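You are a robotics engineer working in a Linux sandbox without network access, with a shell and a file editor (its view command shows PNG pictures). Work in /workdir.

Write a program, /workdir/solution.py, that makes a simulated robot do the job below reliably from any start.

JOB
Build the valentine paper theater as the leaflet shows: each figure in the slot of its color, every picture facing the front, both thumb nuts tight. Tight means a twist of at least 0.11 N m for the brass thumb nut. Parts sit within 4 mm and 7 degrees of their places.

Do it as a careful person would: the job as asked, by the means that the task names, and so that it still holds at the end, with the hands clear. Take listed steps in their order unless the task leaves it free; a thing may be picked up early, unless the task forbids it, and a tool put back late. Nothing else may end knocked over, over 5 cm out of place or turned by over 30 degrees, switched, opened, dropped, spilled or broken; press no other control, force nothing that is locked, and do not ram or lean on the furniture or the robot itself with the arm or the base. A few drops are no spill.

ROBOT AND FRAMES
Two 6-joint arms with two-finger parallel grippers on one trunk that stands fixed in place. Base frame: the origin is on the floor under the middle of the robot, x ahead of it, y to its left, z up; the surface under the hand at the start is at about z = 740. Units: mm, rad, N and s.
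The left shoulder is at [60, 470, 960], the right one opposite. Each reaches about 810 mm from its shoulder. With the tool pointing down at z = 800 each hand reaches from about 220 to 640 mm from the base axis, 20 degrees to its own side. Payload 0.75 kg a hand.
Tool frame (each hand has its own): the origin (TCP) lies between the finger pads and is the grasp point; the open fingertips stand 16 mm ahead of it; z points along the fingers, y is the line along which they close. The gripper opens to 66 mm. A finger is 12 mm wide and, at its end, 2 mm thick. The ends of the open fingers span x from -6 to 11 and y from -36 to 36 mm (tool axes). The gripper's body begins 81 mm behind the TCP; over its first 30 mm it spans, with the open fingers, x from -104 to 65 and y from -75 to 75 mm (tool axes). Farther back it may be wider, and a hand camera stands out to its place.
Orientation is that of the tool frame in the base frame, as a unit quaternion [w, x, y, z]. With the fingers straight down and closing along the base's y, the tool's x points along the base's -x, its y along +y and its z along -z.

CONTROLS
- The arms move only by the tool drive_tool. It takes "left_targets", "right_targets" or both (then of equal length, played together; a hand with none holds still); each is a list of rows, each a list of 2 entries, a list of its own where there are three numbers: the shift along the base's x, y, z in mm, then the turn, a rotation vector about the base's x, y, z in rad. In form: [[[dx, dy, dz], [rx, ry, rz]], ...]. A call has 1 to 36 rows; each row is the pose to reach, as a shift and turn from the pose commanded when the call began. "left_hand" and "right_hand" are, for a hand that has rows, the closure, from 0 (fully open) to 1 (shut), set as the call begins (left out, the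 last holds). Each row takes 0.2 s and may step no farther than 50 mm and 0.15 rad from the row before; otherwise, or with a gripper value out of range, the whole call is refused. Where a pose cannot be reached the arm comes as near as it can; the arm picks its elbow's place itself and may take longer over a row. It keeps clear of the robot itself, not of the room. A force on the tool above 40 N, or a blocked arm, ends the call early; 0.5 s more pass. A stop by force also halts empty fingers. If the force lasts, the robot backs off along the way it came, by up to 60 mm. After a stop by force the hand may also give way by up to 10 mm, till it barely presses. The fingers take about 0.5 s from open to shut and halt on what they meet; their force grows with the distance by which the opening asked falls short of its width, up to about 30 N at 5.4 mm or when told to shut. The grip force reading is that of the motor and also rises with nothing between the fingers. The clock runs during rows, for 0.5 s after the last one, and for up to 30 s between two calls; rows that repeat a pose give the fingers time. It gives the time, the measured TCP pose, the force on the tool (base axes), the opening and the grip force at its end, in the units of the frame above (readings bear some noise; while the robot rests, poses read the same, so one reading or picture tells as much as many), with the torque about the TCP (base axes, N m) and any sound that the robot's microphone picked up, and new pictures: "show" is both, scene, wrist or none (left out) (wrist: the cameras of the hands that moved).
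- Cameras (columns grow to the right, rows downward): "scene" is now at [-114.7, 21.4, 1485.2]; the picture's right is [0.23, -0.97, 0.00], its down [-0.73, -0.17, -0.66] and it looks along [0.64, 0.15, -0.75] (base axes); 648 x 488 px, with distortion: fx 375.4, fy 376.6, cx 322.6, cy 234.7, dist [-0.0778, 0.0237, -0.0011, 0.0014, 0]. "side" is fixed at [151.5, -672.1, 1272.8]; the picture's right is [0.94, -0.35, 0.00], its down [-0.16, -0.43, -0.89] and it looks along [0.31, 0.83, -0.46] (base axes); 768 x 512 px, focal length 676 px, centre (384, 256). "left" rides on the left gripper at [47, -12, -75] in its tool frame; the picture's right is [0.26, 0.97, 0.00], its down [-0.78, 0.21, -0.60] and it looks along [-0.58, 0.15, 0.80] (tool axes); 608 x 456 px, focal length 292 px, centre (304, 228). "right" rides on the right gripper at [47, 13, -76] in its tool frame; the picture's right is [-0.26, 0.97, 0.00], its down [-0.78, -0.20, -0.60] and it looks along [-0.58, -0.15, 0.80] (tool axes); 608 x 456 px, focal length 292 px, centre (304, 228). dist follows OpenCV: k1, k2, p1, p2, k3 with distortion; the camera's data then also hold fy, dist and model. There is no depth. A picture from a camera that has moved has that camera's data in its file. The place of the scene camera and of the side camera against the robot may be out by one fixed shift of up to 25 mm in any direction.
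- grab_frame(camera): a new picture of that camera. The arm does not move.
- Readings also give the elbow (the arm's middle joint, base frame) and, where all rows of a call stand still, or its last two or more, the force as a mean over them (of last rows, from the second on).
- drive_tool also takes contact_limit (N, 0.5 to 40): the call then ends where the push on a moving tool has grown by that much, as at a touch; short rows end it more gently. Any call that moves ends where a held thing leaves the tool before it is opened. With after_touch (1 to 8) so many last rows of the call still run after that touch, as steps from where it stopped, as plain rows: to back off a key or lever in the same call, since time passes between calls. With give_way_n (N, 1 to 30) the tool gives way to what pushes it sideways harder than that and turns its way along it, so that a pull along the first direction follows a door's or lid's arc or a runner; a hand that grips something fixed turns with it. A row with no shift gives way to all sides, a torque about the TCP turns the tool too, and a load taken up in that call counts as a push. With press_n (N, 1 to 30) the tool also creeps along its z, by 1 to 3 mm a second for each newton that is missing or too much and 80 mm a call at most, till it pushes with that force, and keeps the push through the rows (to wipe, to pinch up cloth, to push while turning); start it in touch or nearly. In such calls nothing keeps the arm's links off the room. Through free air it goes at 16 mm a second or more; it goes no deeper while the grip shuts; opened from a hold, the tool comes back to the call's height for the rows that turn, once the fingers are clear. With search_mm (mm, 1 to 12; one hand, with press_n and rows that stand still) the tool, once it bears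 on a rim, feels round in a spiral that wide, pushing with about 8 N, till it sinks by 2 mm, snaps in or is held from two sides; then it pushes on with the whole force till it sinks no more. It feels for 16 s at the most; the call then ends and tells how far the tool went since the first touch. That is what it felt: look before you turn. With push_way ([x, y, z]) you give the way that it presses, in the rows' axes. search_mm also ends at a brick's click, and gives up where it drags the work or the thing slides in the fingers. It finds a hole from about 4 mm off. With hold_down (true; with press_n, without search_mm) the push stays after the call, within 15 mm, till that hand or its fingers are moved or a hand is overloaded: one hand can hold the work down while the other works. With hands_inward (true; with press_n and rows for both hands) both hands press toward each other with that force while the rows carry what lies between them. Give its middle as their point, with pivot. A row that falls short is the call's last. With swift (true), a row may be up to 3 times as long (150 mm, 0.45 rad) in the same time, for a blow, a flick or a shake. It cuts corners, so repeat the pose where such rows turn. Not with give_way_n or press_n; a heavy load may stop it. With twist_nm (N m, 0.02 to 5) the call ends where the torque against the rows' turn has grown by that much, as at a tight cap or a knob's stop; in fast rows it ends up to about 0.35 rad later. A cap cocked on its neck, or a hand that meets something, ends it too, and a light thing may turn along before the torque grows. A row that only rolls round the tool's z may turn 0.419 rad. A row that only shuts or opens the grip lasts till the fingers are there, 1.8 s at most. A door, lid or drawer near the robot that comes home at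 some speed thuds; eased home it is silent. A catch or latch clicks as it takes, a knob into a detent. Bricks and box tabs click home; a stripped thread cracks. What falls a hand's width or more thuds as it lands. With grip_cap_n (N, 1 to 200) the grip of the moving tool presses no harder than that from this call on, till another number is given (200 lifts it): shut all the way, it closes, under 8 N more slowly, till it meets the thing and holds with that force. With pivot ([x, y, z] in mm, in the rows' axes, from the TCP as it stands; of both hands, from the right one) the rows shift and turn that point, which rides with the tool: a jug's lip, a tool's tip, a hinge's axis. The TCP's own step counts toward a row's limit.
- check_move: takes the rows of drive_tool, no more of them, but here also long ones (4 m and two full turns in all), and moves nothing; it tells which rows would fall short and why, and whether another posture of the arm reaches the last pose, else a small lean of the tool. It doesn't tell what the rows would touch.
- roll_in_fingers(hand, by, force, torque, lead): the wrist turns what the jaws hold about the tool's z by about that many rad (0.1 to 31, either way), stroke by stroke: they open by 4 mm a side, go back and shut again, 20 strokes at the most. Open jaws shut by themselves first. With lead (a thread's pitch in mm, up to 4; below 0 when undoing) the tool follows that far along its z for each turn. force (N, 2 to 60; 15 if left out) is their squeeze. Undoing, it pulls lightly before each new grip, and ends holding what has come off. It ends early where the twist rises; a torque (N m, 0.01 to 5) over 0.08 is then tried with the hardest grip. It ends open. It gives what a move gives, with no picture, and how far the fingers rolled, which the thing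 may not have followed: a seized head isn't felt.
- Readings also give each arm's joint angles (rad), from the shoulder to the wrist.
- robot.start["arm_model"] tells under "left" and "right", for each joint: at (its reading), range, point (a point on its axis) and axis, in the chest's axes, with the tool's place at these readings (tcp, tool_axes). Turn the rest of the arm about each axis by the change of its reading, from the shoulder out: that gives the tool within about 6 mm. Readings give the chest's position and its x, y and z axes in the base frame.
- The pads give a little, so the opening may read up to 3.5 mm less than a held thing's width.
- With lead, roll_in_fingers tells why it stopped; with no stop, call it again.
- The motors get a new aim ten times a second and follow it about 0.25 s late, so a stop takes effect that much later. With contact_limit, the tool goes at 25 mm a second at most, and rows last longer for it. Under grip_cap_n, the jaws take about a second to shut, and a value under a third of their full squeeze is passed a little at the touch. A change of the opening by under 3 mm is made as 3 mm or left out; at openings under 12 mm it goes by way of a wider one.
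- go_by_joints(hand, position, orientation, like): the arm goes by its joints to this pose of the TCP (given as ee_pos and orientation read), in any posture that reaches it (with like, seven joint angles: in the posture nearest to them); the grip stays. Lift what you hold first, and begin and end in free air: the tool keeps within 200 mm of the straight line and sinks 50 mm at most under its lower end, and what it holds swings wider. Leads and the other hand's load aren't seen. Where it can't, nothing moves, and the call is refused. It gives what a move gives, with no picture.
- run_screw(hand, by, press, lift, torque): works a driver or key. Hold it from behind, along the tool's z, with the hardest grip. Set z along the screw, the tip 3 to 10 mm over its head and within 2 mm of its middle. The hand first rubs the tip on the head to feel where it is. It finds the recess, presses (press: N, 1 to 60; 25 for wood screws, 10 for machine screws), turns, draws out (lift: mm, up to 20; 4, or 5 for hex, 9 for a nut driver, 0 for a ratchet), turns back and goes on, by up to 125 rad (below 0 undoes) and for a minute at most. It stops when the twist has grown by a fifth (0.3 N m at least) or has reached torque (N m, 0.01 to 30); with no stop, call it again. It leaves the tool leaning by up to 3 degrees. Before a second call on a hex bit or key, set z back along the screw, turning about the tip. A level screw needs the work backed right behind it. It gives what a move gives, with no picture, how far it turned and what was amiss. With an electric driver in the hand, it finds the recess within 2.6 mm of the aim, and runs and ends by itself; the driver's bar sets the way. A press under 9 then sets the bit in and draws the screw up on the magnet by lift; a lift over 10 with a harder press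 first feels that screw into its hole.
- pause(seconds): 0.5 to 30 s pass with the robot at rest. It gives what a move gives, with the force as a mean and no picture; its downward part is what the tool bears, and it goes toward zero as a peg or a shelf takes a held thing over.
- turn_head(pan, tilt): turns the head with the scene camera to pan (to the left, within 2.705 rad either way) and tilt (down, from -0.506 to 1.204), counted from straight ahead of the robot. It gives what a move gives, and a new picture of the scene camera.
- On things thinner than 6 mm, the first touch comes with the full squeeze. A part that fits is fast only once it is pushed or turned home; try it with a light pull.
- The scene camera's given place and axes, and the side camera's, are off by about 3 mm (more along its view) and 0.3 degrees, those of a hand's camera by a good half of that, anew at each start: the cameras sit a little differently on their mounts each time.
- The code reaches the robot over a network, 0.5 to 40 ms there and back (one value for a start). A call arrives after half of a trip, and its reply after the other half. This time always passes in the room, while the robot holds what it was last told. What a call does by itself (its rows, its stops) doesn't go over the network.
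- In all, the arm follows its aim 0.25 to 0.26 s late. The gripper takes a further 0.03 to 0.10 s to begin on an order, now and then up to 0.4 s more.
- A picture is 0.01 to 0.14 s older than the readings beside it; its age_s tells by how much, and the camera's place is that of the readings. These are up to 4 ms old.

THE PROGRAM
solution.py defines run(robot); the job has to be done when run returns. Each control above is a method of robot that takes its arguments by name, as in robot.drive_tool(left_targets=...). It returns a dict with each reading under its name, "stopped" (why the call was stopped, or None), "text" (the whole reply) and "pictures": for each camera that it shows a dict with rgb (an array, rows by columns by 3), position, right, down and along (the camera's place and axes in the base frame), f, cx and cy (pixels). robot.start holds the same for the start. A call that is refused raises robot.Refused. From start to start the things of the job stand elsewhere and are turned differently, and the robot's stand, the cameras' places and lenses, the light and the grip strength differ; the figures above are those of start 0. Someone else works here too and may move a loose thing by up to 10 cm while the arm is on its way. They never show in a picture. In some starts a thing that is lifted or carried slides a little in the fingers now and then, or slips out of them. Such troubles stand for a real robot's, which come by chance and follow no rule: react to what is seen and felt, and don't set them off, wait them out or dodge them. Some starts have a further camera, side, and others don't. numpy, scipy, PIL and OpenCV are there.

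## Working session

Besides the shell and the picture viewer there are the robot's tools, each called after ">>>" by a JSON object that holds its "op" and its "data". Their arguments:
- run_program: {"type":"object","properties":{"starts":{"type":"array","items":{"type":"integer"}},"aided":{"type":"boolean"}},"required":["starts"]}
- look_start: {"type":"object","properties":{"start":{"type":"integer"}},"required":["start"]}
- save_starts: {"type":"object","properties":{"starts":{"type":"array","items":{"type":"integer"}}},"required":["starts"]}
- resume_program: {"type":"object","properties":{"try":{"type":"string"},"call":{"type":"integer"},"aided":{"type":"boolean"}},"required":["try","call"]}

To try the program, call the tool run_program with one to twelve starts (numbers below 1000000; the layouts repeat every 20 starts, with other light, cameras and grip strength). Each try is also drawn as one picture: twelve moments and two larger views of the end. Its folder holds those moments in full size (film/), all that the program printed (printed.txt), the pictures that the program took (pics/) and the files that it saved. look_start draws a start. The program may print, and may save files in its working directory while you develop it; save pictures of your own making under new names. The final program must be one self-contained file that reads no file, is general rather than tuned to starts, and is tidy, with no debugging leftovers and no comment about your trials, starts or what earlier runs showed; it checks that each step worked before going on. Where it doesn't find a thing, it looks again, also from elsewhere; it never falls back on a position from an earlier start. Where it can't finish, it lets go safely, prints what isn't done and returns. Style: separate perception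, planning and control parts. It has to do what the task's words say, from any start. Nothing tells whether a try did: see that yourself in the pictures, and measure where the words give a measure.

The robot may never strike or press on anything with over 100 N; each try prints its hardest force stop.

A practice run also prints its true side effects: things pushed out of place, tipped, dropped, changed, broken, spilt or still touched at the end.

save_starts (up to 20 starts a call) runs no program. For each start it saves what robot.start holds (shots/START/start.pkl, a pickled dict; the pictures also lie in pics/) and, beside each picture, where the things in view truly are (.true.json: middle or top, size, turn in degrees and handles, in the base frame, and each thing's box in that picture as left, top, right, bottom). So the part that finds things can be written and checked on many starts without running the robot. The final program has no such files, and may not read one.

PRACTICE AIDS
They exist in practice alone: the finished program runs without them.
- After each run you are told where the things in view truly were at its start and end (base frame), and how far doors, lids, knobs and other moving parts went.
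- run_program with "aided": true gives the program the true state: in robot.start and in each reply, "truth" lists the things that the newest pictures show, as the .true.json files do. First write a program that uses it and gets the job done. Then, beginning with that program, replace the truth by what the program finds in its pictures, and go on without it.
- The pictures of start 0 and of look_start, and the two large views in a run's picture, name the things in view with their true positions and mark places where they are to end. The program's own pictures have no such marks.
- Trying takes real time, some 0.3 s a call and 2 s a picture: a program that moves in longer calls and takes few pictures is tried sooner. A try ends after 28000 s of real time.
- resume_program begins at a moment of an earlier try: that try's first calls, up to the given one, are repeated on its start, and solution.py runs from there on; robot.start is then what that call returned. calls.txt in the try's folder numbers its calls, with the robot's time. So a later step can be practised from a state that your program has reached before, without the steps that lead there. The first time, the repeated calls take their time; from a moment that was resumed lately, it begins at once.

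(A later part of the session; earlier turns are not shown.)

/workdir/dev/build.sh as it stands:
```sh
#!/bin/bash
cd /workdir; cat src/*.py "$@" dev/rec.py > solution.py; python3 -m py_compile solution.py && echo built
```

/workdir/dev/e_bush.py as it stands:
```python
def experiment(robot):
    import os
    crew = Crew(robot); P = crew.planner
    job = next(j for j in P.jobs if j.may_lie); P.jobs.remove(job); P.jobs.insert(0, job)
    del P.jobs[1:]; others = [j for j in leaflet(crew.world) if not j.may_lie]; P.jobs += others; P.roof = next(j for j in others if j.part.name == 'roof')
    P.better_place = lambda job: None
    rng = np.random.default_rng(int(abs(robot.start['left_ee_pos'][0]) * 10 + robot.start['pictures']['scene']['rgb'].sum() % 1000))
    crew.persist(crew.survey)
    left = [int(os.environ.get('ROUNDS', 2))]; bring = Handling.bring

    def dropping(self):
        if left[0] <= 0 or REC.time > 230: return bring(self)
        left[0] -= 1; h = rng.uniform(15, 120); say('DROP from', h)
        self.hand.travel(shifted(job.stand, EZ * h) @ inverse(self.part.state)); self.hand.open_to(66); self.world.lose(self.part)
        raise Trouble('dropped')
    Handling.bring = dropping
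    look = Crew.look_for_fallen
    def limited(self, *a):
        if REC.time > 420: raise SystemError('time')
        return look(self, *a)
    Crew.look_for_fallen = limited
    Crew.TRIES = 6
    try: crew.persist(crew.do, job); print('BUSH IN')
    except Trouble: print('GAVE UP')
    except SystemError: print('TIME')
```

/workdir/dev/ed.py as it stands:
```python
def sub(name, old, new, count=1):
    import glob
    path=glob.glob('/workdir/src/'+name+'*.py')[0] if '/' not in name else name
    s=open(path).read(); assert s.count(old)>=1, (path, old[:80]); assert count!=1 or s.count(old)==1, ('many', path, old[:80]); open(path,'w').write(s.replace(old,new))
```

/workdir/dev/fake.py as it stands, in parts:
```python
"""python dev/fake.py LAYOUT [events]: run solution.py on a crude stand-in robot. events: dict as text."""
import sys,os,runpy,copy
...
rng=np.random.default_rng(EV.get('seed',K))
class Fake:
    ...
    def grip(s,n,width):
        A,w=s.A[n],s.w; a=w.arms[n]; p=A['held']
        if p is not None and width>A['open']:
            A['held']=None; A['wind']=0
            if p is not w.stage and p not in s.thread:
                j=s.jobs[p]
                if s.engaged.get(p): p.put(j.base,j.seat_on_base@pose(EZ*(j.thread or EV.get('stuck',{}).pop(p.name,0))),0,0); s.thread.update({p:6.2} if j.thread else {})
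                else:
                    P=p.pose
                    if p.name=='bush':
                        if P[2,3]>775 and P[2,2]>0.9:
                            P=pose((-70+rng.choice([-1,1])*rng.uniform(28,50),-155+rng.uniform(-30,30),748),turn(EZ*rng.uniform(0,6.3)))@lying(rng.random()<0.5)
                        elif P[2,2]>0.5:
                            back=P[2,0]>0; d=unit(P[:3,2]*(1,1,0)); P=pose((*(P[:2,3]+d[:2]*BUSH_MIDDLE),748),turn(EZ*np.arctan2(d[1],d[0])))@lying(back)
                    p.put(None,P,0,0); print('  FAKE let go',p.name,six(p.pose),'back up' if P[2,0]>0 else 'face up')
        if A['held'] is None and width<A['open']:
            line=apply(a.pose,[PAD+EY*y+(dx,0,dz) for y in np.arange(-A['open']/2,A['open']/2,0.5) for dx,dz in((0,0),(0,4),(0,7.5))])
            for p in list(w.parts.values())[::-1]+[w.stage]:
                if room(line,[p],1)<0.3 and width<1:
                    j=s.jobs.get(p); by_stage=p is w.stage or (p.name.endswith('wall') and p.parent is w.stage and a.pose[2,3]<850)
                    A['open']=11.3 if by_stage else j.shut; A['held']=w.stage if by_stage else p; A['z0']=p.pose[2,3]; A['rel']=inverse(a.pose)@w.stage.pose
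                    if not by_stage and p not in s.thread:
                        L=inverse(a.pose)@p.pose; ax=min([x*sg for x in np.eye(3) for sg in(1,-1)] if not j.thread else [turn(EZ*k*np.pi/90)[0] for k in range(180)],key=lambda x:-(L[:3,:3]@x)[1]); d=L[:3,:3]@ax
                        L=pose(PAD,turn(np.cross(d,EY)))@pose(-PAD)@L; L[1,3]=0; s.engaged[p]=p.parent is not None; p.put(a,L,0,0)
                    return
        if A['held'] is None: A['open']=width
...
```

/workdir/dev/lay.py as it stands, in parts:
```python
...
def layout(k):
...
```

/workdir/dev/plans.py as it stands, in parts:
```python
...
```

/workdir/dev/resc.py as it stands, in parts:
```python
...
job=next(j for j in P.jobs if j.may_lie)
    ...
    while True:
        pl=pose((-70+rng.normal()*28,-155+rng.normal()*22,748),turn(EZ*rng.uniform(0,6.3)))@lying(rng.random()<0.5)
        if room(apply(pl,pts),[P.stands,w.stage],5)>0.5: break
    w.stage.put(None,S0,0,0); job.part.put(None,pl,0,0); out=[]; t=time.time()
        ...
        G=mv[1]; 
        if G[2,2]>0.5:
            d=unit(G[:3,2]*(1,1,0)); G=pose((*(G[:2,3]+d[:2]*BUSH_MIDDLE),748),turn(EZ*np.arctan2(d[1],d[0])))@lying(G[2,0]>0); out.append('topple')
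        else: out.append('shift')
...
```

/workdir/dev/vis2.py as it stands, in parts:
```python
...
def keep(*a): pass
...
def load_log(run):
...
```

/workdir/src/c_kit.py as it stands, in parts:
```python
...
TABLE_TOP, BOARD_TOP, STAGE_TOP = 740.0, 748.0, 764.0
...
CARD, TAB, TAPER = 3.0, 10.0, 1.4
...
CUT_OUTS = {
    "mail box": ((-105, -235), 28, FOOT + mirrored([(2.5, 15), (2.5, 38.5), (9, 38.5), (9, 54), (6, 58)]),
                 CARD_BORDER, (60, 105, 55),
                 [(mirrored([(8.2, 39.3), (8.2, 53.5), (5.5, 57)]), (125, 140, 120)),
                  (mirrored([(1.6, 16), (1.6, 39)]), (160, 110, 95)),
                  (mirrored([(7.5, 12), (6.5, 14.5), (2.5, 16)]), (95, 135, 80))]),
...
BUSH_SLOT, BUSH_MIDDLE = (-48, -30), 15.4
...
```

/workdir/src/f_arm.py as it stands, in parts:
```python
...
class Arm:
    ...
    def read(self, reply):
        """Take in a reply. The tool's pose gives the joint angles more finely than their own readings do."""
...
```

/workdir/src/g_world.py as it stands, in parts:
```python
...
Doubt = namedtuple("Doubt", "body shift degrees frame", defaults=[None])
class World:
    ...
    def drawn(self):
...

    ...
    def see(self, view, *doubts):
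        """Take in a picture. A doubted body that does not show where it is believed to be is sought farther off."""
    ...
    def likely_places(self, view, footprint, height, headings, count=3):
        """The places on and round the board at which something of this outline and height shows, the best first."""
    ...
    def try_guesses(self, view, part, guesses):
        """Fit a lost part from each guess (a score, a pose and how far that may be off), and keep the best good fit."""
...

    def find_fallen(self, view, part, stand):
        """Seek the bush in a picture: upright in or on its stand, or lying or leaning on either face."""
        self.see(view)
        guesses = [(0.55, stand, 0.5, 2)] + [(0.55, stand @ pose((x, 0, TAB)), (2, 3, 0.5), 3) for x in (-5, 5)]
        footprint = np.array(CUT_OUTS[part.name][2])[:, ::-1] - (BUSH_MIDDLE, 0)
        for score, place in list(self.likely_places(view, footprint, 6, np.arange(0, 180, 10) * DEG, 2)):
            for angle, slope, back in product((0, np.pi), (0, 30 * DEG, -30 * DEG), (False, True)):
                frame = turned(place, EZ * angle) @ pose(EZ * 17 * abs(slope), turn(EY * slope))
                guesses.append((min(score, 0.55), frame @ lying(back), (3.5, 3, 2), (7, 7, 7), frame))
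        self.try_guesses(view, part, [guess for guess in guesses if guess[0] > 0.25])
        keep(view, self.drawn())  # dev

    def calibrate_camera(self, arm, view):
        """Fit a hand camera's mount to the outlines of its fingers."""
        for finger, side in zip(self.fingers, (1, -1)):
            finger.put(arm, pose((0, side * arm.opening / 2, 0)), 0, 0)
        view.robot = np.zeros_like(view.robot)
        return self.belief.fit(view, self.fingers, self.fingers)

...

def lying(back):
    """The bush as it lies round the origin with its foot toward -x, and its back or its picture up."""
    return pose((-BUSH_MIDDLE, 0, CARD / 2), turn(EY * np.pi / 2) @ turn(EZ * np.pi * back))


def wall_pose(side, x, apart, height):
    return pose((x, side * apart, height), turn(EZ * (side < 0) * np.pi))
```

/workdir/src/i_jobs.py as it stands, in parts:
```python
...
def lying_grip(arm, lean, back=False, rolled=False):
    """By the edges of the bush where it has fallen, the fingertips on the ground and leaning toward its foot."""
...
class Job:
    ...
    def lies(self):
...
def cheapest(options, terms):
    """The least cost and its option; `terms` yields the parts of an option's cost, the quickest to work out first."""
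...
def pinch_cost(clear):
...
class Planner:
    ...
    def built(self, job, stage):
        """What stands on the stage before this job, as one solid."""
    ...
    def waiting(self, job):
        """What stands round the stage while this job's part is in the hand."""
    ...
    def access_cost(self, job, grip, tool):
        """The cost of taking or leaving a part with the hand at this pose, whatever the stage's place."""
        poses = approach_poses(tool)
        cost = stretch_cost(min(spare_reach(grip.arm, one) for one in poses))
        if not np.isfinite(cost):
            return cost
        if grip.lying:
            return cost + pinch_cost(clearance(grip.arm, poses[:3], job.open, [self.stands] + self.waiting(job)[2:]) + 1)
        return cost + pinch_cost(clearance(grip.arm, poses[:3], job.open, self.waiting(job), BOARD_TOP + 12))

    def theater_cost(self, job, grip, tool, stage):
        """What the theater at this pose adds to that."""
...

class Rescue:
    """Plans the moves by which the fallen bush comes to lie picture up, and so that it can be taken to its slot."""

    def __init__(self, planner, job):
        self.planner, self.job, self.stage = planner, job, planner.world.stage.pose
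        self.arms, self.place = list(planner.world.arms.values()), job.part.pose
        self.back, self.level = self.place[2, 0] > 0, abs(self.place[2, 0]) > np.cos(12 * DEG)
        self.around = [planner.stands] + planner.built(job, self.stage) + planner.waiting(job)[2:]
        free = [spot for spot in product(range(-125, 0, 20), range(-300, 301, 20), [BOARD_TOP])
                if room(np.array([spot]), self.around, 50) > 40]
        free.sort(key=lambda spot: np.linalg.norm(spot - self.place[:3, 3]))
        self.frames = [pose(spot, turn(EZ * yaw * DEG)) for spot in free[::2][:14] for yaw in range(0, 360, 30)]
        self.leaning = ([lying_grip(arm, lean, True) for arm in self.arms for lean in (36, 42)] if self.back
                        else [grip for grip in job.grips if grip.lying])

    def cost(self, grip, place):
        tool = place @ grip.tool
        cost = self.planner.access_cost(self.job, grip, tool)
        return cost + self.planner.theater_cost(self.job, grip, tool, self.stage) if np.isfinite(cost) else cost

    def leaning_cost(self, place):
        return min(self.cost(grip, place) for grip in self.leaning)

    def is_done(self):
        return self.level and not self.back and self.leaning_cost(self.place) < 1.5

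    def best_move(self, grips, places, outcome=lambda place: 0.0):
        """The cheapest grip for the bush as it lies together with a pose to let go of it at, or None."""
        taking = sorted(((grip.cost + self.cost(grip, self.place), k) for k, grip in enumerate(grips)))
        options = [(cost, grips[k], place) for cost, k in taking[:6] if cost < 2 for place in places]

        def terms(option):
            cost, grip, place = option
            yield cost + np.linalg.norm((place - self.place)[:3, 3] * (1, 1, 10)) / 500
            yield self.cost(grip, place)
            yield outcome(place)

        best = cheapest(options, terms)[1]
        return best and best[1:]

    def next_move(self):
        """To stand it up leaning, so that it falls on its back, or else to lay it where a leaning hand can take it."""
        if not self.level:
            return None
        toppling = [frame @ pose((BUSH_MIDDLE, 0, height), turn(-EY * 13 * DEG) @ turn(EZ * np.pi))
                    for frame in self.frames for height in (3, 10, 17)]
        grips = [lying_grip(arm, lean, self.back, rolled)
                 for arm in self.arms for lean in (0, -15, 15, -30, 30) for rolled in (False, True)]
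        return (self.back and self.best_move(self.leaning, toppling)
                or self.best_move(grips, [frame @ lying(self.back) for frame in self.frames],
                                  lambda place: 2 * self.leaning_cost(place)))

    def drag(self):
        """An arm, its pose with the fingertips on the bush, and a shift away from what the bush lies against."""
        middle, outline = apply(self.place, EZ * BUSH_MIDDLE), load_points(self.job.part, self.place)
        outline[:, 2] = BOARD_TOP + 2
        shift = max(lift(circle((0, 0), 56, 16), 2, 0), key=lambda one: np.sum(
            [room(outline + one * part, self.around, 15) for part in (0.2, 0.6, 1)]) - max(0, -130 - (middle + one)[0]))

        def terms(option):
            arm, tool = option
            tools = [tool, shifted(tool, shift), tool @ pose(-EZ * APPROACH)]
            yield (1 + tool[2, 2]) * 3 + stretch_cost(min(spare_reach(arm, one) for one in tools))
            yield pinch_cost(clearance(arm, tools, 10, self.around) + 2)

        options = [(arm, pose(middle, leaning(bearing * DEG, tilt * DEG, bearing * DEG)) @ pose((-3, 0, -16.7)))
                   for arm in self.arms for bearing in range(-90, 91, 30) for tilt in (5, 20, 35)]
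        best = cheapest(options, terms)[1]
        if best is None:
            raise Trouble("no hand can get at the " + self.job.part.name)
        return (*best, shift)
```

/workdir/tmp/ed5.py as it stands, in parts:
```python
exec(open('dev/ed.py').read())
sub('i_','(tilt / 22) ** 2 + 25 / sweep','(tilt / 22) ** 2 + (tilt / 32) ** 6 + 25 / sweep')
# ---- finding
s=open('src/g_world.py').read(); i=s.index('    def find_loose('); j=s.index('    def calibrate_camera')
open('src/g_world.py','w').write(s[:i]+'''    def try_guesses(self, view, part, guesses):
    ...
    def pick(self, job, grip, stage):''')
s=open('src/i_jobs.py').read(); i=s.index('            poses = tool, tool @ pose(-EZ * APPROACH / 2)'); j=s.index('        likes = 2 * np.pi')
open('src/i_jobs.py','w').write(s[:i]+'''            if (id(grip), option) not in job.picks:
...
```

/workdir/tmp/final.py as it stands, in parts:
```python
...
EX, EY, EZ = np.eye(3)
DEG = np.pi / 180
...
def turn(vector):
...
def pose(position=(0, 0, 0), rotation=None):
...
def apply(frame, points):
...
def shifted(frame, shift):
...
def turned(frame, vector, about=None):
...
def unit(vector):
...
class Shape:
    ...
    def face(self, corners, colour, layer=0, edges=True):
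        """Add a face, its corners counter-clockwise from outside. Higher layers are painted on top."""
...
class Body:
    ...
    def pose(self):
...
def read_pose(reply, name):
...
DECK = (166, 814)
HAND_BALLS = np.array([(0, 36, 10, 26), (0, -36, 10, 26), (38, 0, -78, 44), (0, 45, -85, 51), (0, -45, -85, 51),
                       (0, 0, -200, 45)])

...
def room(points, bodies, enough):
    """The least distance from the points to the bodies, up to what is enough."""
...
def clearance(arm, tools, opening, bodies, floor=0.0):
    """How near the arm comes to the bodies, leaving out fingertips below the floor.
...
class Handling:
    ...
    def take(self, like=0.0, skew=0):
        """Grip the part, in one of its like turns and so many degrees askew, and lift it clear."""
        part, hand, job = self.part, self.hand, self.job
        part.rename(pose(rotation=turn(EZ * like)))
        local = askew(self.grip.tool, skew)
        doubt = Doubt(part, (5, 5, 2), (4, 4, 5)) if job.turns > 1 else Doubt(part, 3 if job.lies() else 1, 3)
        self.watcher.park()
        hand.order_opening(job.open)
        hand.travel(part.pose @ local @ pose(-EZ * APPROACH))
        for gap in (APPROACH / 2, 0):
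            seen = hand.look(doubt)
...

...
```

```bash
cd /workdir && grep -vE "candidate|calibrate|  stage|glance" runs/027_start304/out.txt | sed -n '/^78 /,$p' | cut -c1-420 | head -n 16; grep -vE "candidate|calibrate|  stage|glance" runs/027_start310/out.txt | sed -n '/^57 /,$p' | cut -c1-200 | head -n 10; cat src/f_arm.py | sed -n 1,70p
```

```text
78 RESCUE [ -87.44 -154.42  751.14] top [-0.98  0.17 -0.04] back 0.99
78 MOVE ('right', 'lean', np.float64(-42.0), array([ -17.3 , -213.34,  758.  ]), array([-0.11,  0.19,  0.97]))
81 STOP right None time: 153.2
left_ee_pos: [250.8, 341.5, 1048.3]
left_orientation: [0.006, 0.016, 1.0, 0.01]
left_force: [0.0, -1.0, -0.6]
left_ft_torque: [0.0, 0.0, -0.02]
left_gripper_width: 66.0
left_grip_force: 0.0
left_joint angles: [0.613, -0.426, 0.0, 2.03, -0.023, 1.539, 0.581]
left_elbow: [3.0, 510.1, 1257.
82 TROUBLE the right arm stopped: out of reach
87 RESCUE [ -87.53 -156.88  753.69] top [-0.98  0.17 -0.1 ] back 0.99
87 MOVE ('right', 'lean', np.float64(-42.0), array([-91.66, -92.3 , 765.  ]), array([-0.19, -0.11,  0.97]))
88 STOP right None time: 171.8
left_ee_pos: [250.6, 341.5, 1048.5]
57 RESCUE [ -69.03 -155.64  768.25] top [ 0.04 -0.03  1.  ] back -0.04
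57 JOB bush right 2.25 tilt 45.0 sweep 0.0 drop 0 skew 0
61   approach bush [216.     0.13] 0.64
61 TROUBLE the bush is not where it was seen
66   lookout [-74.13 -39.9  136.06]
68 RESCUE [ -54.23 -148.77  750.5 ] top [ 1.   -0.01 -0.06] back -1.0
68 MOVE None
68 TROUBLE no hand can get at the bush
73 RESCUE [ -54.29 -148.93  750.81] top [ 1.   -0.02 -0.06] back -1.0
73 MOVE None
# ============================================================================
# Perception: where an arm truly is, from its motors' readings
# ============================================================================

SIDES = {"left": 1.0, "right": -1.0}
SHOULDER, UPPER_ARM, FOREARM, HAND = np.array([60.0, 470.0, 960.0]), np.array([59.55, 0.0, 300.0]), 300.0, 199.7
JOINT_LOW, JOINT_HIGH = np.array([[-3.05, -1.81, 0.035, -3.05, -1.83, -3.05], [3.05, 1.22, 3.10, 3.05, 2.19, 3.05]])
WRIST_TO_TOOL = turn(EY * np.pi / 2)
DOWN = np.diag([-1.0, 1.0, -1.0])


def chain(side, joints):
    """The tool's pose in the base frame, with each joint's axis and a point on it."""
    shoulder = SHOULDER * (1, side, 1)
    waist = turn(EZ * -side * joints[0])
    upper = waist @ turn(EY * joints[1])
    elbow = shoulder + upper @ UPPER_ARM
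    fore = upper @ turn(EY * (joints[2] - np.pi / 2))
    wrist = elbow + fore[:, 0] * FOREARM
    rolled = fore @ turn(EX * -side * joints[3])
    hand = rolled @ turn(EY * joints[4]) @ turn(EX * -side * joints[5])
    axes = np.array([-side * EZ, waist[:, 1], waist[:, 1], -side * fore[:, 0], rolled[:, 1], -side * hand[:, 0]])
    points = np.array([shoulder, shoulder, elbow, wrist, wrist, wrist])
    return pose(wrist + hand[:, 0] * HAND, hand @ WRIST_TO_TOOL), axes, points


def joints_for(side, tool):
    """The joint angles for a tool pose in the base frame; out of reach, those of the stretched arm."""
    wrist = tool[:3, 3] - tool[:3, 2] * HAND - SHOULDER * (1, side, 1)
    upper, bend = np.linalg.norm(UPPER_ARM), np.arctan2(UPPER_ARM[0], UPPER_ARM[2])
    span = min(np.linalg.norm(wrist), upper + FOREARM - 1e-6)
    bearing = np.arctan2(wrist[1], wrist[0])
    shoulder = (np.arctan2(np.hypot(*wrist[:2]), wrist[2]) - bend
                - np.arccos((upper ** 2 + span ** 2 - FOREARM ** 2) / (2 * upper * span)))
    elbow = np.pi + bend - np.arccos((upper ** 2 + FOREARM ** 2 - span ** 2) / (2 * upper * FOREARM))
    rest = (turn(EZ * bearing) @ turn(EY * (shoulder + elbow - np.pi / 2))).T @ tool[:3, :3] @ WRIST_TO_TOOL.T
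    return np.array([-side * bearing, shoulder, elbow, -side * np.arctan2(rest[1, 0], -rest[2, 0]),
                     np.arccos(np.clip(rest[0, 0], -1, 1)), -side * np.arctan2(rest[0, 1], rest[0, 2])])


def weight_on(side, joints):
    """Roughly the torque of the arm's weight about each joint, in N m."""
    tool, axes, points = chain(side, joints)
    shoulder, _, elbow, wrist = points[:4]
    masses = [(1, 0.8, shoulder + 0.75 * (elbow - shoulder)), (2, 0.75, (elbow + wrist) / 2),
              (5, 0.8, apply(tool, (-10, 0, 70 - HAND)))]
    return sum(mass * 9.81e-3 * (np.cross(centre - points, -EZ) * axes).sum(1) * (np.arange(6) <= link)
               for link, mass, centre in masses)


def read_pose(reply, name):
    w, x, y, z = reply[name + "_orientation"]
    return pose(reply[name + "_ee_pos"], Rotation.from_quat([x, y, z, w]).as_matrix())


class Arm:
    """Each joint is off its reading by an offset, a sag under weight, some play and a rest that changes as it moves."""

    SHIFT, OFFSET, SAG, PLAY, REST = slice(0, 3), slice(3, 9), slice(9, 15), slice(15, 21), slice(21, 27)
    JOINT_SPREAD = np.array([[20, 15, 15, 55, 35, 55], [0, 1, 2, 6, 6, 0], [1, 1, 1, 2, 2, 2]]) * 1e-3
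    REST_SPREAD = np.array([1.5, 1.5, 1.5, 3, 3, 3]) * 1e-3

    def __init__(self, belief, trunk, name, start):
        self.belief, self.trunk, self.name, self.side = belief, trunk, name, SIDES[name]
        self.state = np.zeros(27)
        self.place = belief.join(self, np.r_[3, 3, 3, self.JOINT_SPREAD.ravel(), self.REST_SPREAD])
        self.joints, self.sense = np.delete(start[name + "_joint angles"], 2), np.zeros(6)
        self.read(start)
        mount = inverse(self.reading) @ given_pose(start["pictures"][name])
        self.camera = Body(belief, name + " camera", None, mount, self, 1.5, 0.2)
```

```bash
cd /workdir && cat > tmp/t1.py <<'EOF'
exec(open('dev/vis2.py').read())
L=load_log('027_start304')
for k in (79,80,81,88):
    n,kw,r=L[k]; print(k,n,len(kw.get('right_targets',[])),np.round(kw['right_targets'][-1],2).tolist() if 'right_targets' in kw else '',r.get('right_ee_pos'),r.get('right_joint angles')); print('   ',[l for l in r['text'].split('\n') if l and not l.startswith(('left_','right_','time','chest','head'))])
EOF
python3 tmp/t1.py | cut -c1-500; sed -n 70,128p src/f_arm.py
```

```text
79 drive_tool 4 [[3.83, 4.83, 39.92], [0.02, -0.02, 0.0]] [354.1, -192.6, 848.3] [0.801, 0.374, 0.0, 1.803, -0.11, 1.007, -0.942]
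    ["right joints allow a turn about the tool's z of: [4.014, -2.094]"]
80 drive_tool 14 [[-29.58, 65.55, -11.32], [-0.41, -0.63, 1.04]] [330.7, -123.7, 848.6] [1.215, 0.398, 0.0, 2.019, -1.169, 0.812, -0.792]
    ["right joints allow a turn about the tool's z of: [3.84, -2.269]"]
81 drive_tool 5 [[1.4, 2.93, -58.62], [0.01, 0.0, 0.0]] [330.4, -124.3, 838.5] [1.216, 0.422, 0.0, 2.023, -1.194, 0.805, -0.761]
    ["right hand out of reach, approached as far as the arm can: row 1 (row 1: the arm would meet the robot's body; short by 10.0 mm and 0.0 rad)", "right joints allow a turn about the tool's z of: [3.665, -2.269]"]
88 drive_tool 30 [[73.96, 219.98, -222.81], [-1.28, -0.1, 2.68]] [335.4, -134.3, 841.8] [1.222, 0.436, 0.0, 2.018, -1.208, 0.88, -0.642]
    ["right hand out of reach, approached as far as the arm can: row 28 (row 28: the arm would meet the robot's body; short by 5.0 mm and 0.035 rad)", "right joints allow a turn about the tool's z of: [3.665, 0.0]"]
        self.camera = Body(belief, name + " camera", None, mount, self, 1.5, 0.2)

    def read(self, reply):
        """Take in a reply. The tool's pose gives the joint angles more finely than their own readings do."""
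        reading, joints = read_pose(reply, self.name), np.delete(reply[self.name + "_joint angles"], 2)
        self.opening, self.twist = reply[self.name + "_gripper_width"], reading[:3, 2] @ reply[self.name + "_ft_torque"]
        self.force = np.array(reply[self.name + "_force"])  # dev
        finer = joints_for(self.side, reading)
        joints = np.where(np.abs(finer - joints) < 0.02, finer, joints)
        moved = joints - self.joints
        self.sense = np.clip(self.sense + moved / 0.004, -1, 1)
        kept = np.exp(-np.abs(moved).max() / 0.5)
        rest = np.arange(self.place.start, self.place.stop)[self.REST]
        self.state[self.REST] *= kept
        self.belief.covariance[rest] *= kept
        self.belief.covariance[:, rest] *= kept
        self.belief.covariance[rest, rest] += (1 - kept ** 2) * self.REST_SPREAD ** 2
        self.reading, self.joints, self.weight = reading, joints, weight_on(self.side, joints)
        self.posed = None

    def errors(self, weight, sense):
        state = self.state
        return state[self.OFFSET] + state[self.SAG] * weight + state[self.PLAY] * sense + state[self.REST]

    @property
    def base(self):
        return self.trunk.pose @ pose(self.state[self.SHIFT])

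    def true_chain(self):
        key = self.state.tobytes()
        if self.posed is None or self.posed[0] != key:
            self.posed = key, chain(self.side, self.joints + self.errors(self.weight, self.sense))
        return self.posed[1]

    @property
    def pose(self):
        return self.base @ self.true_chain()[0]

    def motions(self):
        _, axes, points = self.true_chain()
        turns = np.c_[np.cross(points, axes), axes].T
        result = self.trunk.motions()
        own = np.c_[np.eye(6, 3), turns, turns * self.weight, turns * self.sense, turns]
        result[:, self.place] += adjoint(self.base) @ own
        return result

    def correct(self, change):
        self.state = self.state + change

    def joints_to_reach(self, tool, sense=None):
        """The readings at which the tool truly has this pose in the world."""
        true = joints_for(self.side, inverse(self.base) @ tool)
        weight = weight_on(self.side, true - self.errors(self.weight, 0))
        return true - self.errors(weight, self.sense if sense is None else sense)

    def pose_at(self, joints):
        return self.base @ chain(self.side, joints + self.errors(weight_on(self.side, joints), self.sense))[0]
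```

```bash
cd /workdir && cat > tmp/t1.py <<'EOF'
exec(open('dev/vis2.py').read())
L=load_log('027_start304')
for k,(n,kw,r) in enumerate(L):
    if 'robot\'s body' in r.get('text',''):
        T=read_pose(r,'right'); print(k,T[:3,3],T[:3,2],T[:3,0])
        B=np.r_[HAND_BALLS,[(-90,0,-113,0)]]; P=apply(T,B[:,:3]); print('  ',np.linalg.norm(np.maximum(P[:,::2]-DECK,0),axis=1)-B[:,3],P[-1],P[-2])
EOF
python3 tmp/t1.py | cut -c1-500
```

```text
81 [ 330.4 -124.3  838.5] [ 0.71 -0.   -0.7 ] [ 0.68 -0.24  0.69]
   [139.81 153.16 127.26  72.16  93.41 121.53  47.39] [ 188.63 -102.47  855.64] [ 188.12 -123.42  979.05]
88 [ 335.4 -134.3  841.8] [ 0.74 -0.07 -0.67] [ 0.61 -0.33  0.72]
   [141.82 162.58 128.09  69.58  99.8  117.34  48.92] [196.17 -97.3  852.51] [ 186.78 -121.3   975.01]
95 [ 335.5 -135.9  843.1] [ 0.75 -0.07 -0.66] [ 0.6  -0.34  0.72]
   [141.65 163.45 127.79  68.8  100.43 116.67  49.11] [196.74 -96.8  852.31] [ 185.41 -121.5   974.5 ]
102 [ 336.5 -136.3  844.7] [ 0.76 -0.07 -0.65] [ 0.59 -0.35  0.73]
   [142.61 165.02 128.73  69.44 101.96 116.98  50.36] [197.99 -96.11 852.9 ] [ 185.34 -121.49  974.82]
```

```bash
cd /workdir && export OMP_NUM_THREADS=1 OPENBLAS_NUM_THREADS=1; (timeout 550 python3 dev/plans.py "[2,18,3]" > tmp/p0.txt 2>&1 &); sleep 3; cat > tmp/e1.py <<'EOF'
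exec(open('dev/ed.py').read())
sub('h_','(0, 0, -200, 45)])','(-90, 0, -113, 50), (0, 0, -200, 45)])')
s=open('src/g_world.py').read()
a=s.index('    def find_fallen('); b=s.index('    def calibrate_camera')
s=s[:a]+'''    def find_fallen(self, view, part, stand):
        """Seek the bush in a picture: upright in or on its stand, or lying or leaning on either face."""
        self.see(view)
        guesses = [(0.55, stand, 0.5, 2)] + [(0.55, stand @ pose((x, 0, TAB)), (2, 3, 0.5), 3) for x in (-5, 5)]
        footprint = np.array(CUT_OUTS[part.name][2])[:, ::-1] - (BUSH_MIDDLE, 0)
        tilts = (0 * EY, 30 * EY, -30 * EY, 18 * EX, -18 * EX)
        for score, place in list(self.likely_places(view, footprint, 6, np.arange(0, 180, 10) * DEG, 2)):
            for angle, back, tilt in product((0, np.pi), (False, True), tilts):
                guess, slack = lying(part, turned(place, EZ * angle), back, tilt), 6 if tilt.any() else 0.5
                hinge = pose(lowest_point(part, guess))
                guesses.append((min(score, 0.55), guess, (3.5, 3.5, 0.2), (slack, slack, 7), hinge))
        self.try_guesses(view, part, [guess for guess in guesses if guess[0] > 0.25])
        keep(view, self.drawn())  # dev

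'''+s[b:]
a=s.index('def lying('); b=s.index('def wall_pose')
s=s[:a]+'''def lowest_point(part, place):
    return min(apply(place, part.shape.corners), key=lambda corner: corner[2])


def lying(bush, frame, back, tilt=0 * EY):
    """The bush lying on a frame's origin: foot toward -x, back or picture up, and then tilted by so many degrees."""
    place = frame @ pose(rotation=turn(tilt * DEG) @ turn(EY * np.pi / 2) @ turn(EZ * np.pi * back))
    place = place @ pose(-EZ * BUSH_MIDDLE)
    return shifted(place, EZ * (frame[2, 3] - lowest_point(bush, place)[2]))


'''+s[b:]
s=s.replace('''    return min(apply(place, part.shape.corners), key=lambda corner: corner[2])
''','''    corners = apply(place, part.shape.corners)
    return corners[np.argmin(corners[:, 2])]
''')
open('src/g_world.py','w').write(s)
s=open('src/i_jobs.py').read()
a=s.index('class Rescue:'); b=s.index('    def drag(self):')
s=s[:a]+'''class Rescue:
    """Plans the moves by which the fallen bush comes to lie picture up, and so that it can be taken to its slot."""

    def __init__(self, planner, job):
        self.planner, self.job, self.stage = planner, job, planner.world.stage.pose
        self.arms, self.place = list(planner.world.arms.values()), job.part.pose
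        self.back, self.level = self.place[2, 0] > 0, abs(self.place[2, 1]) < 0.2
        self.around = [planner.stands] + planner.built(job, self.stage) + planner.waiting(job)[2:]
        free = [spot for spot in product(range(-125, 0, 20), range(-300, 301, 20), [BOARD_TOP])
                if room(np.array([spot]), self.around, 50) > 40]
        free.sort(key=lambda spot: np.linalg.norm(spot - self.place[:3, 3]))
        self.frames = [pose(spot, turn(EZ * yaw * DEG)) for spot in free[::2][:14] for yaw in range(0, 360, 30)]

    def cost(self, grip, place):
        tool = place @ grip.tool
        cost = self.planner.access_cost(self.job, grip, tool)
        return cost + self.planner.theater_cost(self.job, grip, tool, self.stage) if np.isfinite(cost) else cost

    def onward_cost(self, place, back=False):
        """The cost of taking it at this place with a leaning hand, which can then stand it up."""
        grips = [lying_grip(arm, 40, True) for arm in self.arms] if back else self.job.grips
        return min(self.cost(grip, place) for grip in grips if grip.lying)

    def is_done(self):
        return self.level and not self.back and self.onward_cost(self.place) < 1.5

    def best_move(self, back, tilts, worst=np.inf):
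        """The cheapest grip and a pose to let go at, such that it comes to lie on this face; or None."""
        bush = self.job.part
        grips = [lying_grip(arm, lean, self.back, rolled)
                 for arm in self.arms for lean in range(-45, 46, 15) for rolled in (False, True)]
        taking = sorted((grip.cost + self.cost(grip, self.place), k) for k, grip in enumerate(grips))
        landing = [min(worst, 2 * self.onward_cost(lying(bush, frame, back), back)) for frame in self.frames]
        options = [(first + then + np.linalg.norm((frame - self.place)[:2, 3]) / 500 + abs(tilt) / 150 + height / 30,
                    grips[k], shifted(frame, EZ * height), tilt)
                   for first, k in taking[:8] if first < 2.5 for then, frame in zip(landing, self.frames)
                   for tilt in tilts for height in ((3, 12) if tilt else (0,))]

        def terms(option):
            cost, grip, frame, tilt = option
            yield cost
            yield self.cost(grip, lying(bush, frame, back, EY * tilt))

        best = cheapest(sorted(options, key=lambda option: option[0]), terms)[1]
        return best and (best[1], lying(bush, best[2], back, EY * best[3]))

    def next_move(self):
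        """To let it go on edge so that it falls on its back, or to lay it where a leaning hand can take it."""
        turning = self.level and self.back and self.best_move(False, (-75, -60, 60, 75), 2)
        return turning or self.level and self.best_move(self.back, (0,))

'''+s[b:]
open('src/i_jobs.py','w').write(s)
sub('k_',"Doubt(part, 3 if job.lies() else 1, 3)","Doubt(part, (1, 3, 3) if job.lies() else 1, 3)")
s=open('dev/resc.py').read()
s=s.replace("""pl=pose((-70+rng.normal()*28,-155+rng.normal()*22,748),turn(EZ*rng.uniform(0,6.3)))@lying(rng.random()<0.5)
""","""pl=lying(job.part,pose((-70+rng.normal()*28,-155+rng.normal()*22,748),turn(EZ*rng.uniform(0,6.3))),rng.random()<0.5)
        if n<4: pl=lying(job.part,pose((-70+(-18,18)[n%2],-155,748),turn(EZ*np.pi*(1-n%2))),(n+n//2)%2==0,EY*33); break
""").replace("""        if G[2,2]>0.5:
            d=unit(G[:3,2]*(1,1,0)); G=pose((*(G[:2,3]+d[:2]*BUSH_MIDDLE),748),turn(EZ*np.arctan2(d[1],d[0])))@lying(G[2,0]>0); out.append('topple')""","""        if abs(G[2,2])>0.5:
            out.append(f'topple{np.arccos(G[2,2])/DEG:.0f}/{np.arccos(-(job.part.pose@mv[0].tool)[2,2])/DEG:.0f}>{np.arccos(-(G@mv[0].tool)[2,2])/DEG:.0f}')
            d=unit(G[:3,2]*(1,1,0)); G=lying(job.part,pose((*(lowest_point(job.part,G)[:2]*0+apply(G,EZ*15)[:2]+d[:2]*10*np.sign(G[2,2])),748),turn(EZ*np.arctan2(d[1],d[0]))),G[2,0]>0)""")
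open('dev/resc.py','w').write(s)
s=open('dev/fake.py').read()
s=s.replace("P=pose((-70+rng.choice([-1,1])*rng.uniform(28,50),-155+rng.uniform(-30,30),748),turn(EZ*rng.uniform(0,6.3)))@lying(rng.random()<0.5)","P=lying(p,pose((-88,-155,748),turn(EZ*np.pi)),True,EY*33)")
s=s.replace("elif P[2,2]>0.5:","elif abs(P[2,2])>0.5:").replace("P=pose((*(P[:2,3]+d[:2]*BUSH_MIDDLE),748),turn(EZ*np.arctan2(d[1],d[0])))@lying(back)","P=lying(p,pose((*(apply(P,EZ*15)[:2]+d[:2]*10*np.sign(P[2,2])),748),turn(EZ*np.arctan2(d[1],d[0]))),back)")
open('dev/fake.py','w').write(s)
EOF
python3 tmp/e1.py; timeout 550 python3 dev/plans.py "[2,18,3]" > tmp/p1.txt 2>&1; cat tmp/p0.txt tmp/p1.txt; (timeout 400 python3 dev/resc.py 3 16 > tmp/r3.txt 2>&1 &); timeout 400 python3 dev/resc.py 2 16 > tmp/r5.txt 2>&1; sleep 10; cat tmp/r3.txt tmp/r5.txt | cut -c1-150
```

```text
2 [410.0, 23.0] 287 56 s 0.2/30 0.0/30 0.6/30 0.2/30 0.0/25 0.0/25 [l-1 50~:-5,-13,0] 0.3/38s-2 0.5/30d5 0.5/30d5 0.5/22s2 0.1/20 0.8/0w144 0.7/0w144 1.8/45 0.0/30 home
18 [410.0, -27.0] 287 50 s 0.0/30 0.4/30 0.4/30 0.4/38 0.0/25 0.0/25 0.4/38s-2 [r-1 50~:-5,26,0] 0.5/30d5 0.4/22 0.5/22s2 0.2/20 0.8/0w144 0.7/0w144 1.8/45 0.0/30 home
3 [460.0, 73.0] 287 78 s [r-1 30~:7,-13,-10] [l+1 30:-5,-26,-10] 0.7/38 0.0/30 0.6/38 0.2/30 0.0/25 0.0/25 1.4/42d5s-2 0.7/38d5 0.9/38d5 0.5/22s2 0.1/20 0.8/0w144 1.9/16w36 1.6/50 0.0/30 home
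2 [410.0, 23.0] 287 55 s 0.2/30 0.0/30 0.6/30 0.2/30 0.0/25 0.0/25 [l-1 50~:-5,-13,0] 0.3/38s-2 0.5/30d5 0.5/30d5 0.5/22s2 0.1/20 0.8/0w144 0.7/0w144 1.8/45 0.0/30 home
18 [410.0, -27.0] 287 51 s 0.0/30 0.4/30 0.4/30 0.4/38 0.0/25 0.0/25 0.4/38s-2 [r-1 50~:-5,26,0] 0.5/30d5 0.4/22 0.5/22s2 0.2/20 0.8/0w144 0.7/0w144 1.8/45 0.0/30 home
3 [460.0, 73.0] 287 82 s [r-1 30~:7,-13,-10] [l+1 30:-5,-26,-10] 0.7/38 0.0/30 0.6/38 0.2/30 0.0/25 0.0/25 1.4/42d5s-2 0.7/38d5 0.9/38d5 0.5/22s2 0.1/20 0.8/0w144 1.9/16w36 1.6/50 0.0/30 home
stage [ 41.   0. 764.   0.   0.   0.] 1.5918150814702736
[ -88. -155.] -180 back ['topple165/12>60'] 1.9 2 s
[ -52. -155.] 0 face ['shift'] 1.7 1 s
[ -88. -155.] -180 face ['shift'] 1.7 1 s
[ -52. -155.] 0 back ['topple165/12>60'] 1.9 1 s
[ -51. -217.] -99 back ['topple15/15>90'] 1.7 2 s
[-117. -149.] -114 face ['shift'] 1.7 1 s
[ -49. -200.] -53 back ['topple15/30>75'] 1.7 2 s
[ -38. -202.] -76 face [] 2.1 0 s
[-118. -118.] -12 face ['shift'] 1.7 1 s
[-118. -155.] 174 face ['shift'] 1.7 1 s
[ -28. -200.] -163 face [] 2.5 0 s
[ -55. -205.] -18 face [] 1.7 0 s
[ -52. -110.] 94 face ['shift'] 1.7 1 s
[-129. -136.] 146 back ['topple15/15>90'] 1.7 2 s
[ -25. -161.] -174 back ['topple15/30>75'] 1.7 2 s
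[-119. -141.] -44 face [] 2.1 0 s
stage [ 41.   0. 764.   0.   0.   0.] 1.7822161261150302
[ -88. -155.] -180 back ['topple165/12>60'] 1.7 2 s
[ -52. -155.] 0 face ['shift'] 1.9 1 s
[ -88. -155.] -180 face ['shift'] 1.7 1 s
[ -52. -155.] 0 back ['topple165/12>60'] 1.9 1 s
[ -98. -138.] 170 face ['shift'] 1.7 1 s
[-118. -188.] 73 face [] 2.3 0 s
[-122. -130.] -107 back ['topple165/15>90'] 2.1 2 s
[  -4. -149.] 147 back ['topple165/45>60'] 2.3 2 s
[-138. -129.] -178 face ['shift'] 1.7 1 s
[-105. -174.] -111 face [] 2.0 0 s
[ -85. -185.] -142 face ['shift'] 1.7 1 s
[ -39. -186.] 31 back ['drag[ 11. -26.]', 'topple165/45>60'] 1.7 4 s
[-101. -174.] 5 face [] 2.6 0 s
[ -27. -139.] 98 face ['drag[ 20. -20.]', 'shift'] 1.7 2 s
[-127. -148.] -91 back ['topple15/30>75'] 1.7 2 s
[-101. -123.] 128 back ['topple165/15>90'] 2.1 2 s
```

```bash
cd /workdir && export OMP_NUM_THREADS=1 OPENBLAS_NUM_THREADS=1; cat > tmp/e1.py <<'EOF'
exec(open('dev/ed.py').read())
sub('i_','''        if grip.lying:
            return cost + pinch_cost(clearance(grip.arm, poses[:3], job.open, [self.stands] + self.waiting(job)[2:]) + 1)
        return cost + pinch_cost(clearance(grip.arm, poses[:3], job.open, self.waiting(job), BOARD_TOP + 12))
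''','''        clear = clearance(grip.arm, poses[:3], job.open, self.waiting(job), BOARD_TOP + 12)
        if grip.lying and clear > -1:
            clear = min(clear, clearance(grip.arm, poses[:2], job.open, [self.stands])) + 1
        return cost + pinch_cost(clear)
''')
EOF
python3 tmp/e1.py; (timeout 400 python3 dev/resc.py 3 16 > tmp/r3.txt 2>&1 &); timeout 400 python3 dev/resc.py 2 16 > tmp/r5.txt 2>&1; sleep 10; cat tmp/r3.txt tmp/r5.txt | grep back| cut -c1-150;  dev/build.sh dev/e_bush.py; (timeout 500 python3 dev/fake.py 3 > tmp/f3.txt 2>&1 &) ; timeout 500 python3 dev/fake.py 6 > tmp/f6.txt 2>&1; sleep 15; for k in 3 6; do tail -n 22 tmp/f$k.txt | cut -c1-150; grep -E "RESCUE|TROUBLE|DROP|JOB|MOVE|dragged" tmp/fake$k/out.txt | cut -c1-180 | tail -n 12; done
```

```text
[ -88. -155.] -180 back ['topple165/12>60'] 1.9 2 s
[ -52. -155.] 0 back ['topple165/12>60'] 1.9 1 s
[ -51. -217.] -99 back ['shift', 'shift', 'shift', 'shift', 'shift', 'shift', 'shift', 'shift'] inf 61 s
[ -49. -200.] -53 back ['shift', 'shift', 'shift', 'shift', 'shift', 'shift', 'shift', 'shift'] inf 61 s
[-129. -136.] 146 back ['shift', 'shift', 'shift', 'shift', 'shift', 'shift', 'shift', 'shift'] inf 65 s
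[ -25. -161.] -174 back ['topple15/45>60'] 1.7 3 s
[ -88. -155.] -180 back ['topple165/12>60'] 1.7 2 s
[ -52. -155.] 0 back ['topple165/12>60'] 1.9 1 s
[-122. -130.] -107 back ['shift', 'shift', 'shift', 'shift', 'shift', 'shift', 'shift', 'shift'] inf 62 s
[  -4. -149.] 147 back ['shift', 'shift', 'shift', 'shift', 'shift', 'shift', 'shift', 'shift'] inf 58 s
[ -39. -186.] 31 back ['drag[ 11. -26.]', 'shift', 'shift', 'shift', 'shift', 'shift', 'shift', 'shift'] inf 42 s
[-127. -148.] -91 back ['shift', 'shift', 'shift', 'shift', 'shift', 'shift', 'shift', 'shift'] inf 64 s
[-101. -123.] 128 back ['shift', 'shift', 'shift', 'shift', 'shift', 'shift', 'shift', 'shift'] inf 62 s
built
  FAKE let go bush [ -75.1 -155.   767.    -0.  -123.     0. ] back up
Trouble: dropped
  FAKE call 27 TOUCH right bush -1.2
  FAKE call 27 TOUCH right board -1.0
  FAKE call 67 TOUCH right mail box -1.4
64 RESCUE [ -87.89 -154.91  758.39] top [-0.85  0.   -0.53] back 0.85
64 MOVE None
68   dragged [-10.72 -25.87   0.  ] [-12.03 -29.88 -11.35] [0 0 0]
73 RESCUE [ -87.94 -154.97  758.53] top [-0.84 -0.   -0.54] back 0.84
73 MOVE None
77   dragged [-10.72 -25.87   0.  ] [-12.3  -29.66 -11.65] [0 0 0]
82 RESCUE [ -87.9  -155.09  758.48] top [-0.84  0.   -0.54] back 0.84
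82 MOVE None
86   dragged [-10.72 -25.87   0.  ] [-12.26 -29.5  -11.47] [0 0 0]
91 RESCUE [ -87.86 -155.1   758.43] top [-0.84  0.   -0.54] back 0.84
91 MOVE None
95   dragged [-10.72 -25.87   0.  ] [-12.67 -30.2  -12.43] [0 0 0]
  FAKE let go bush [ -75.1 -155.   767.    -0.  -123.     0. ] back up
Trouble: dropped
  FAKE call 35 TOUCH right board -2.0
  FAKE let go bush [-111.9 -292.3  748.    23.5  -87.8   23.3] back up
  FAKE let go bush [-122.5 -294.7  749.5   90.5   52.6  -90.5] face up
  FAKE let go bush [ -75.1 -155.   767.    -0.  -123.     0. ] back up
Trouble: dropped
  FAKE let go bush [-112.  -293.   747.7   23.4  -87.4   23.5] back up
  FAKE let go bush [-122.6 -295.3  749.5   90.5   52.6  -90.5] face up
BUSH IN
layout 6 calls 109 time 257 not seated: ['mail box', 'lamb', 'bear', 'puppy', 'left wall', 'right wall', 'blue flat', 'green flat', 'pink flat', 'red 
rss 176
55 RESCUE [-125.27 -300.12  749.23] top [-0.87 -0.49  0.  ] back 1.0
55 MOVE ('right', 'lean', np.float64(-45.0), array([-123.01, -296.55,  751.21]), array([-0.13, -0.22,  0.97]))
74 RESCUE [-130.26 -307.75  750.46] top [-0.49 -0.87 -0.  ] back -1.0
74 JOB bush right 2.52 tilt 52.0 sweep 0.0 drop 3 skew 0
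81 DROP from 88.25
85 TROUBLE dropped
92 RESCUE [ -87.73 -155.04  758.24] top [-0.85  0.   -0.53] back 0.85
92 MOVE ('right', 'lean', np.float64(-15.00000000000001), array([-111.66, -292.3 ,  749.5 ]), array([-0.87, -0.5 ,  0.  ]))
110 RESCUE [-125.28 -300.73  749.24] top [-0.87 -0.5  -0.  ] back 1.0
110 MOVE ('right', 'lean', np.float64(-45.0), array([-123.01, -296.55,  751.21]), array([-0.13, -0.22,  0.97]))
129 RESCUE [-130.23 -308.86  750.37] top [-0.5  -0.87 -0.  ] back -1.0
129 JOB bush right 2.5 tilt 52.0 sweep 0.0 drop 3 skew 0
```

```bash
cd /workdir && export OMP_NUM_THREADS=1 OPENBLAS_NUM_THREADS=1; cat > tmp/e1.py <<'EOF'
exec(open('dev/ed.py').read())
sub('i_','''        taking = sorted((grip.cost + self.cost(grip, self.place), k) for k, grip in enumerate(grips))
        landing = [min(worst, 2 * self.onward_cost(lying(bush, frame, back), back)) for frame in self.frames]
        options = [(first + then + np.linalg.norm((frame - self.place)[:2, 3]) / 500 + abs(tilt) / 150 + height / 30,
                    grips[k], shifted(frame, EZ * height), tilt)
                   for first, k in taking[:8] if first < 2.5 for then, frame in zip(landing, self.frames)
                   for tilt in tilts for height in ((3, 12) if tilt else (0,))]
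''','''        taking = [(grip.cost + self.cost(grip, self.place), grip, tilt) for grip in grips for tilt in tilts
                  if (lying(bush, pose(), back, EY * tilt) @ grip.tool)[2, 2] < -0.4]
        landing = [min(worst, 2 * self.onward_cost(lying(bush, frame, back), back)) for frame in self.frames]
        options = [(first + then + np.linalg.norm((frame - self.place)[:2, 3]) / 500 + height / 30,
                    grip, shifted(frame, EZ * height), tilt)
                   for first, grip, tilt in taking if first < 3 for then, frame in zip(landing, self.frames)
                   for height in ((3, 12) if tilt else (0,))]
''')
sub('i_','[lying_grip(arm, 40, True) for arm','[lying_grip(arm, 45, True) for arm')
sub('i_','(-75, -60, 60, 75), 2)','(-75, 75), 2)')
s=open('dev/e_bush.py').read()
s=s.replace("os.environ.get('ROUNDS', 2)","os.environ.get('ROUNDS', 2)").replace("REC.time > 230","REC.time > 150").replace("shifted(job.stand, EZ * h)","shifted(job.stand, (rng.choice([-1, 1]) * rng.uniform(1, 9), rng.uniform(-8, 8), h))")
open('dev/e_bush.py','w').write(s)
EOF
python3 tmp/e1.py; (timeout 400 python3 dev/resc.py 3 16 > tmp/r3.txt 2>&1 &); timeout 400 python3 dev/resc.py 2 16 > tmp/r5.txt 2>&1; sleep 10; cat tmp/r3.txt tmp/r5.txt | cut -c1-150; for k in $(seq 0 19); do python3 - <<EOF
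import json
T=json.load(open('/workdir/shots/$k/pics/000_scene.true.json'))['things']; b=[t for t in T if 'board' in t['name']][0]['centre']
print($k,[(t['centre'][0]-b[0],t['centre'][1]-b[1]) for t in T if 'nut' in t['name'] and t['centre'][1]<b[1]],end='; ')
EOF
done
```

```text
stage [ 41.   0. 764.   0.   0.   0.] 1.5918150814702736
[ -88. -155.] -180 back ['topple165/12>60'] 1.9 1 s
[ -52. -155.] 0 face ['shift'] 1.7 1 s
[ -88. -155.] -180 face ['shift'] 1.7 2 s
[ -52. -155.] 0 back ['topple165/12>60'] 1.9 1 s
[ -51. -217.] -99 back ['shift', 'topple15/45>60'] 1.8 3 s
[-117. -149.] -114 face ['shift'] 1.7 1 s
[ -49. -200.] -53 back ['shift', 'topple15/45>60'] 1.8 7 s
[ -38. -202.] -76 face [] 2.1 0 s
[-118. -118.] -12 face ['shift'] 1.7 2 s
[-118. -155.] 174 face ['shift'] 1.7 2 s
[ -28. -200.] -163 face [] 2.5 0 s
[ -55. -205.] -18 face [] 1.7 0 s
[ -52. -110.] 94 face ['shift'] 1.7 2 s
[-129. -136.] 146 back ['shift', 'topple15/45>60'] 1.8 8 s
[ -25. -161.] -174 back ['topple15/45>60'] 1.7 2 s
[-119. -141.] -44 face [] 2.1 0 s
stage [ 41.   0. 764.   0.   0.   0.] 1.7822161261150302
[ -88. -155.] -180 back ['topple165/12>60'] 1.7 2 s
[ -52. -155.] 0 face ['shift'] 1.9 2 s
[ -88. -155.] -180 face ['shift'] 1.7 2 s
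[ -52. -155.] 0 back ['topple165/12>60'] 1.9 3 s
[ -98. -138.] 170 face ['shift'] 1.7 2 s
[-118. -188.] 73 face [] 2.3 0 s
[-122. -130.] -107 back ['shift', 'topple15/45>60'] 1.8 8 s
[  -4. -149.] 147 back ['shift', 'topple15/45>60'] 1.8 7 s
[-138. -129.] -178 face ['shift'] 1.7 2 s
[-105. -174.] -111 face [] 2.0 0 s
[ -85. -185.] -142 face ['shift'] 1.7 2 s
[ -39. -186.] 31 back ['drag[ 11. -26.]', 'shift', 'topple15/45>60'] 1.8 7 s
[-101. -174.] 5 face [] 2.6 0 s
[ -27. -139.] 98 face ['drag[ 20. -20.]', 'shift'] 1.7 3 s
[-127. -148.] -91 back ['shift', 'topple15/45>60'] 1.8 6 s
[-101. -123.] 128 back ['shift', 'topple15/45>60', 'shift'] 1.7 7 s
0 [(-124.0, -175.0)]; 1 [(-130.0, -135.0)]; 2 [(-150.0, -134.0)]; 3 [(-130.0, -135.0)]; 4 [(-126.0, -152.0)]; 5 [(-130.0, -135.0)]; 6 [(-145.0, -179.0)]; 7 [(-146.0, -165.0)]; 8 [(-130.0, -135.0)]; 9 [(-130.0, -135.0)]; 10 [(-133.0, -182.0)]; 11 [(-130.0, -135.0)]; 12 [(-130.0, -135.0)]; 13 [(-130.0, -135.0)]; 14 [(-125.0, -173.0)]; 15 [(-130.0, -135.0)]; 16 [(-137.0, -179.0)]; 17 [(-130.0, -135.0)]; 18 [(-133.0, -167.0)]; 19 [(-121.0, -169.0)]; 
```

```bash
cd /workdir && dev/build.sh dev/e_bush.py; rm -rf bak/src_027; cp -r src bak/src_028
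```

```text
built
```

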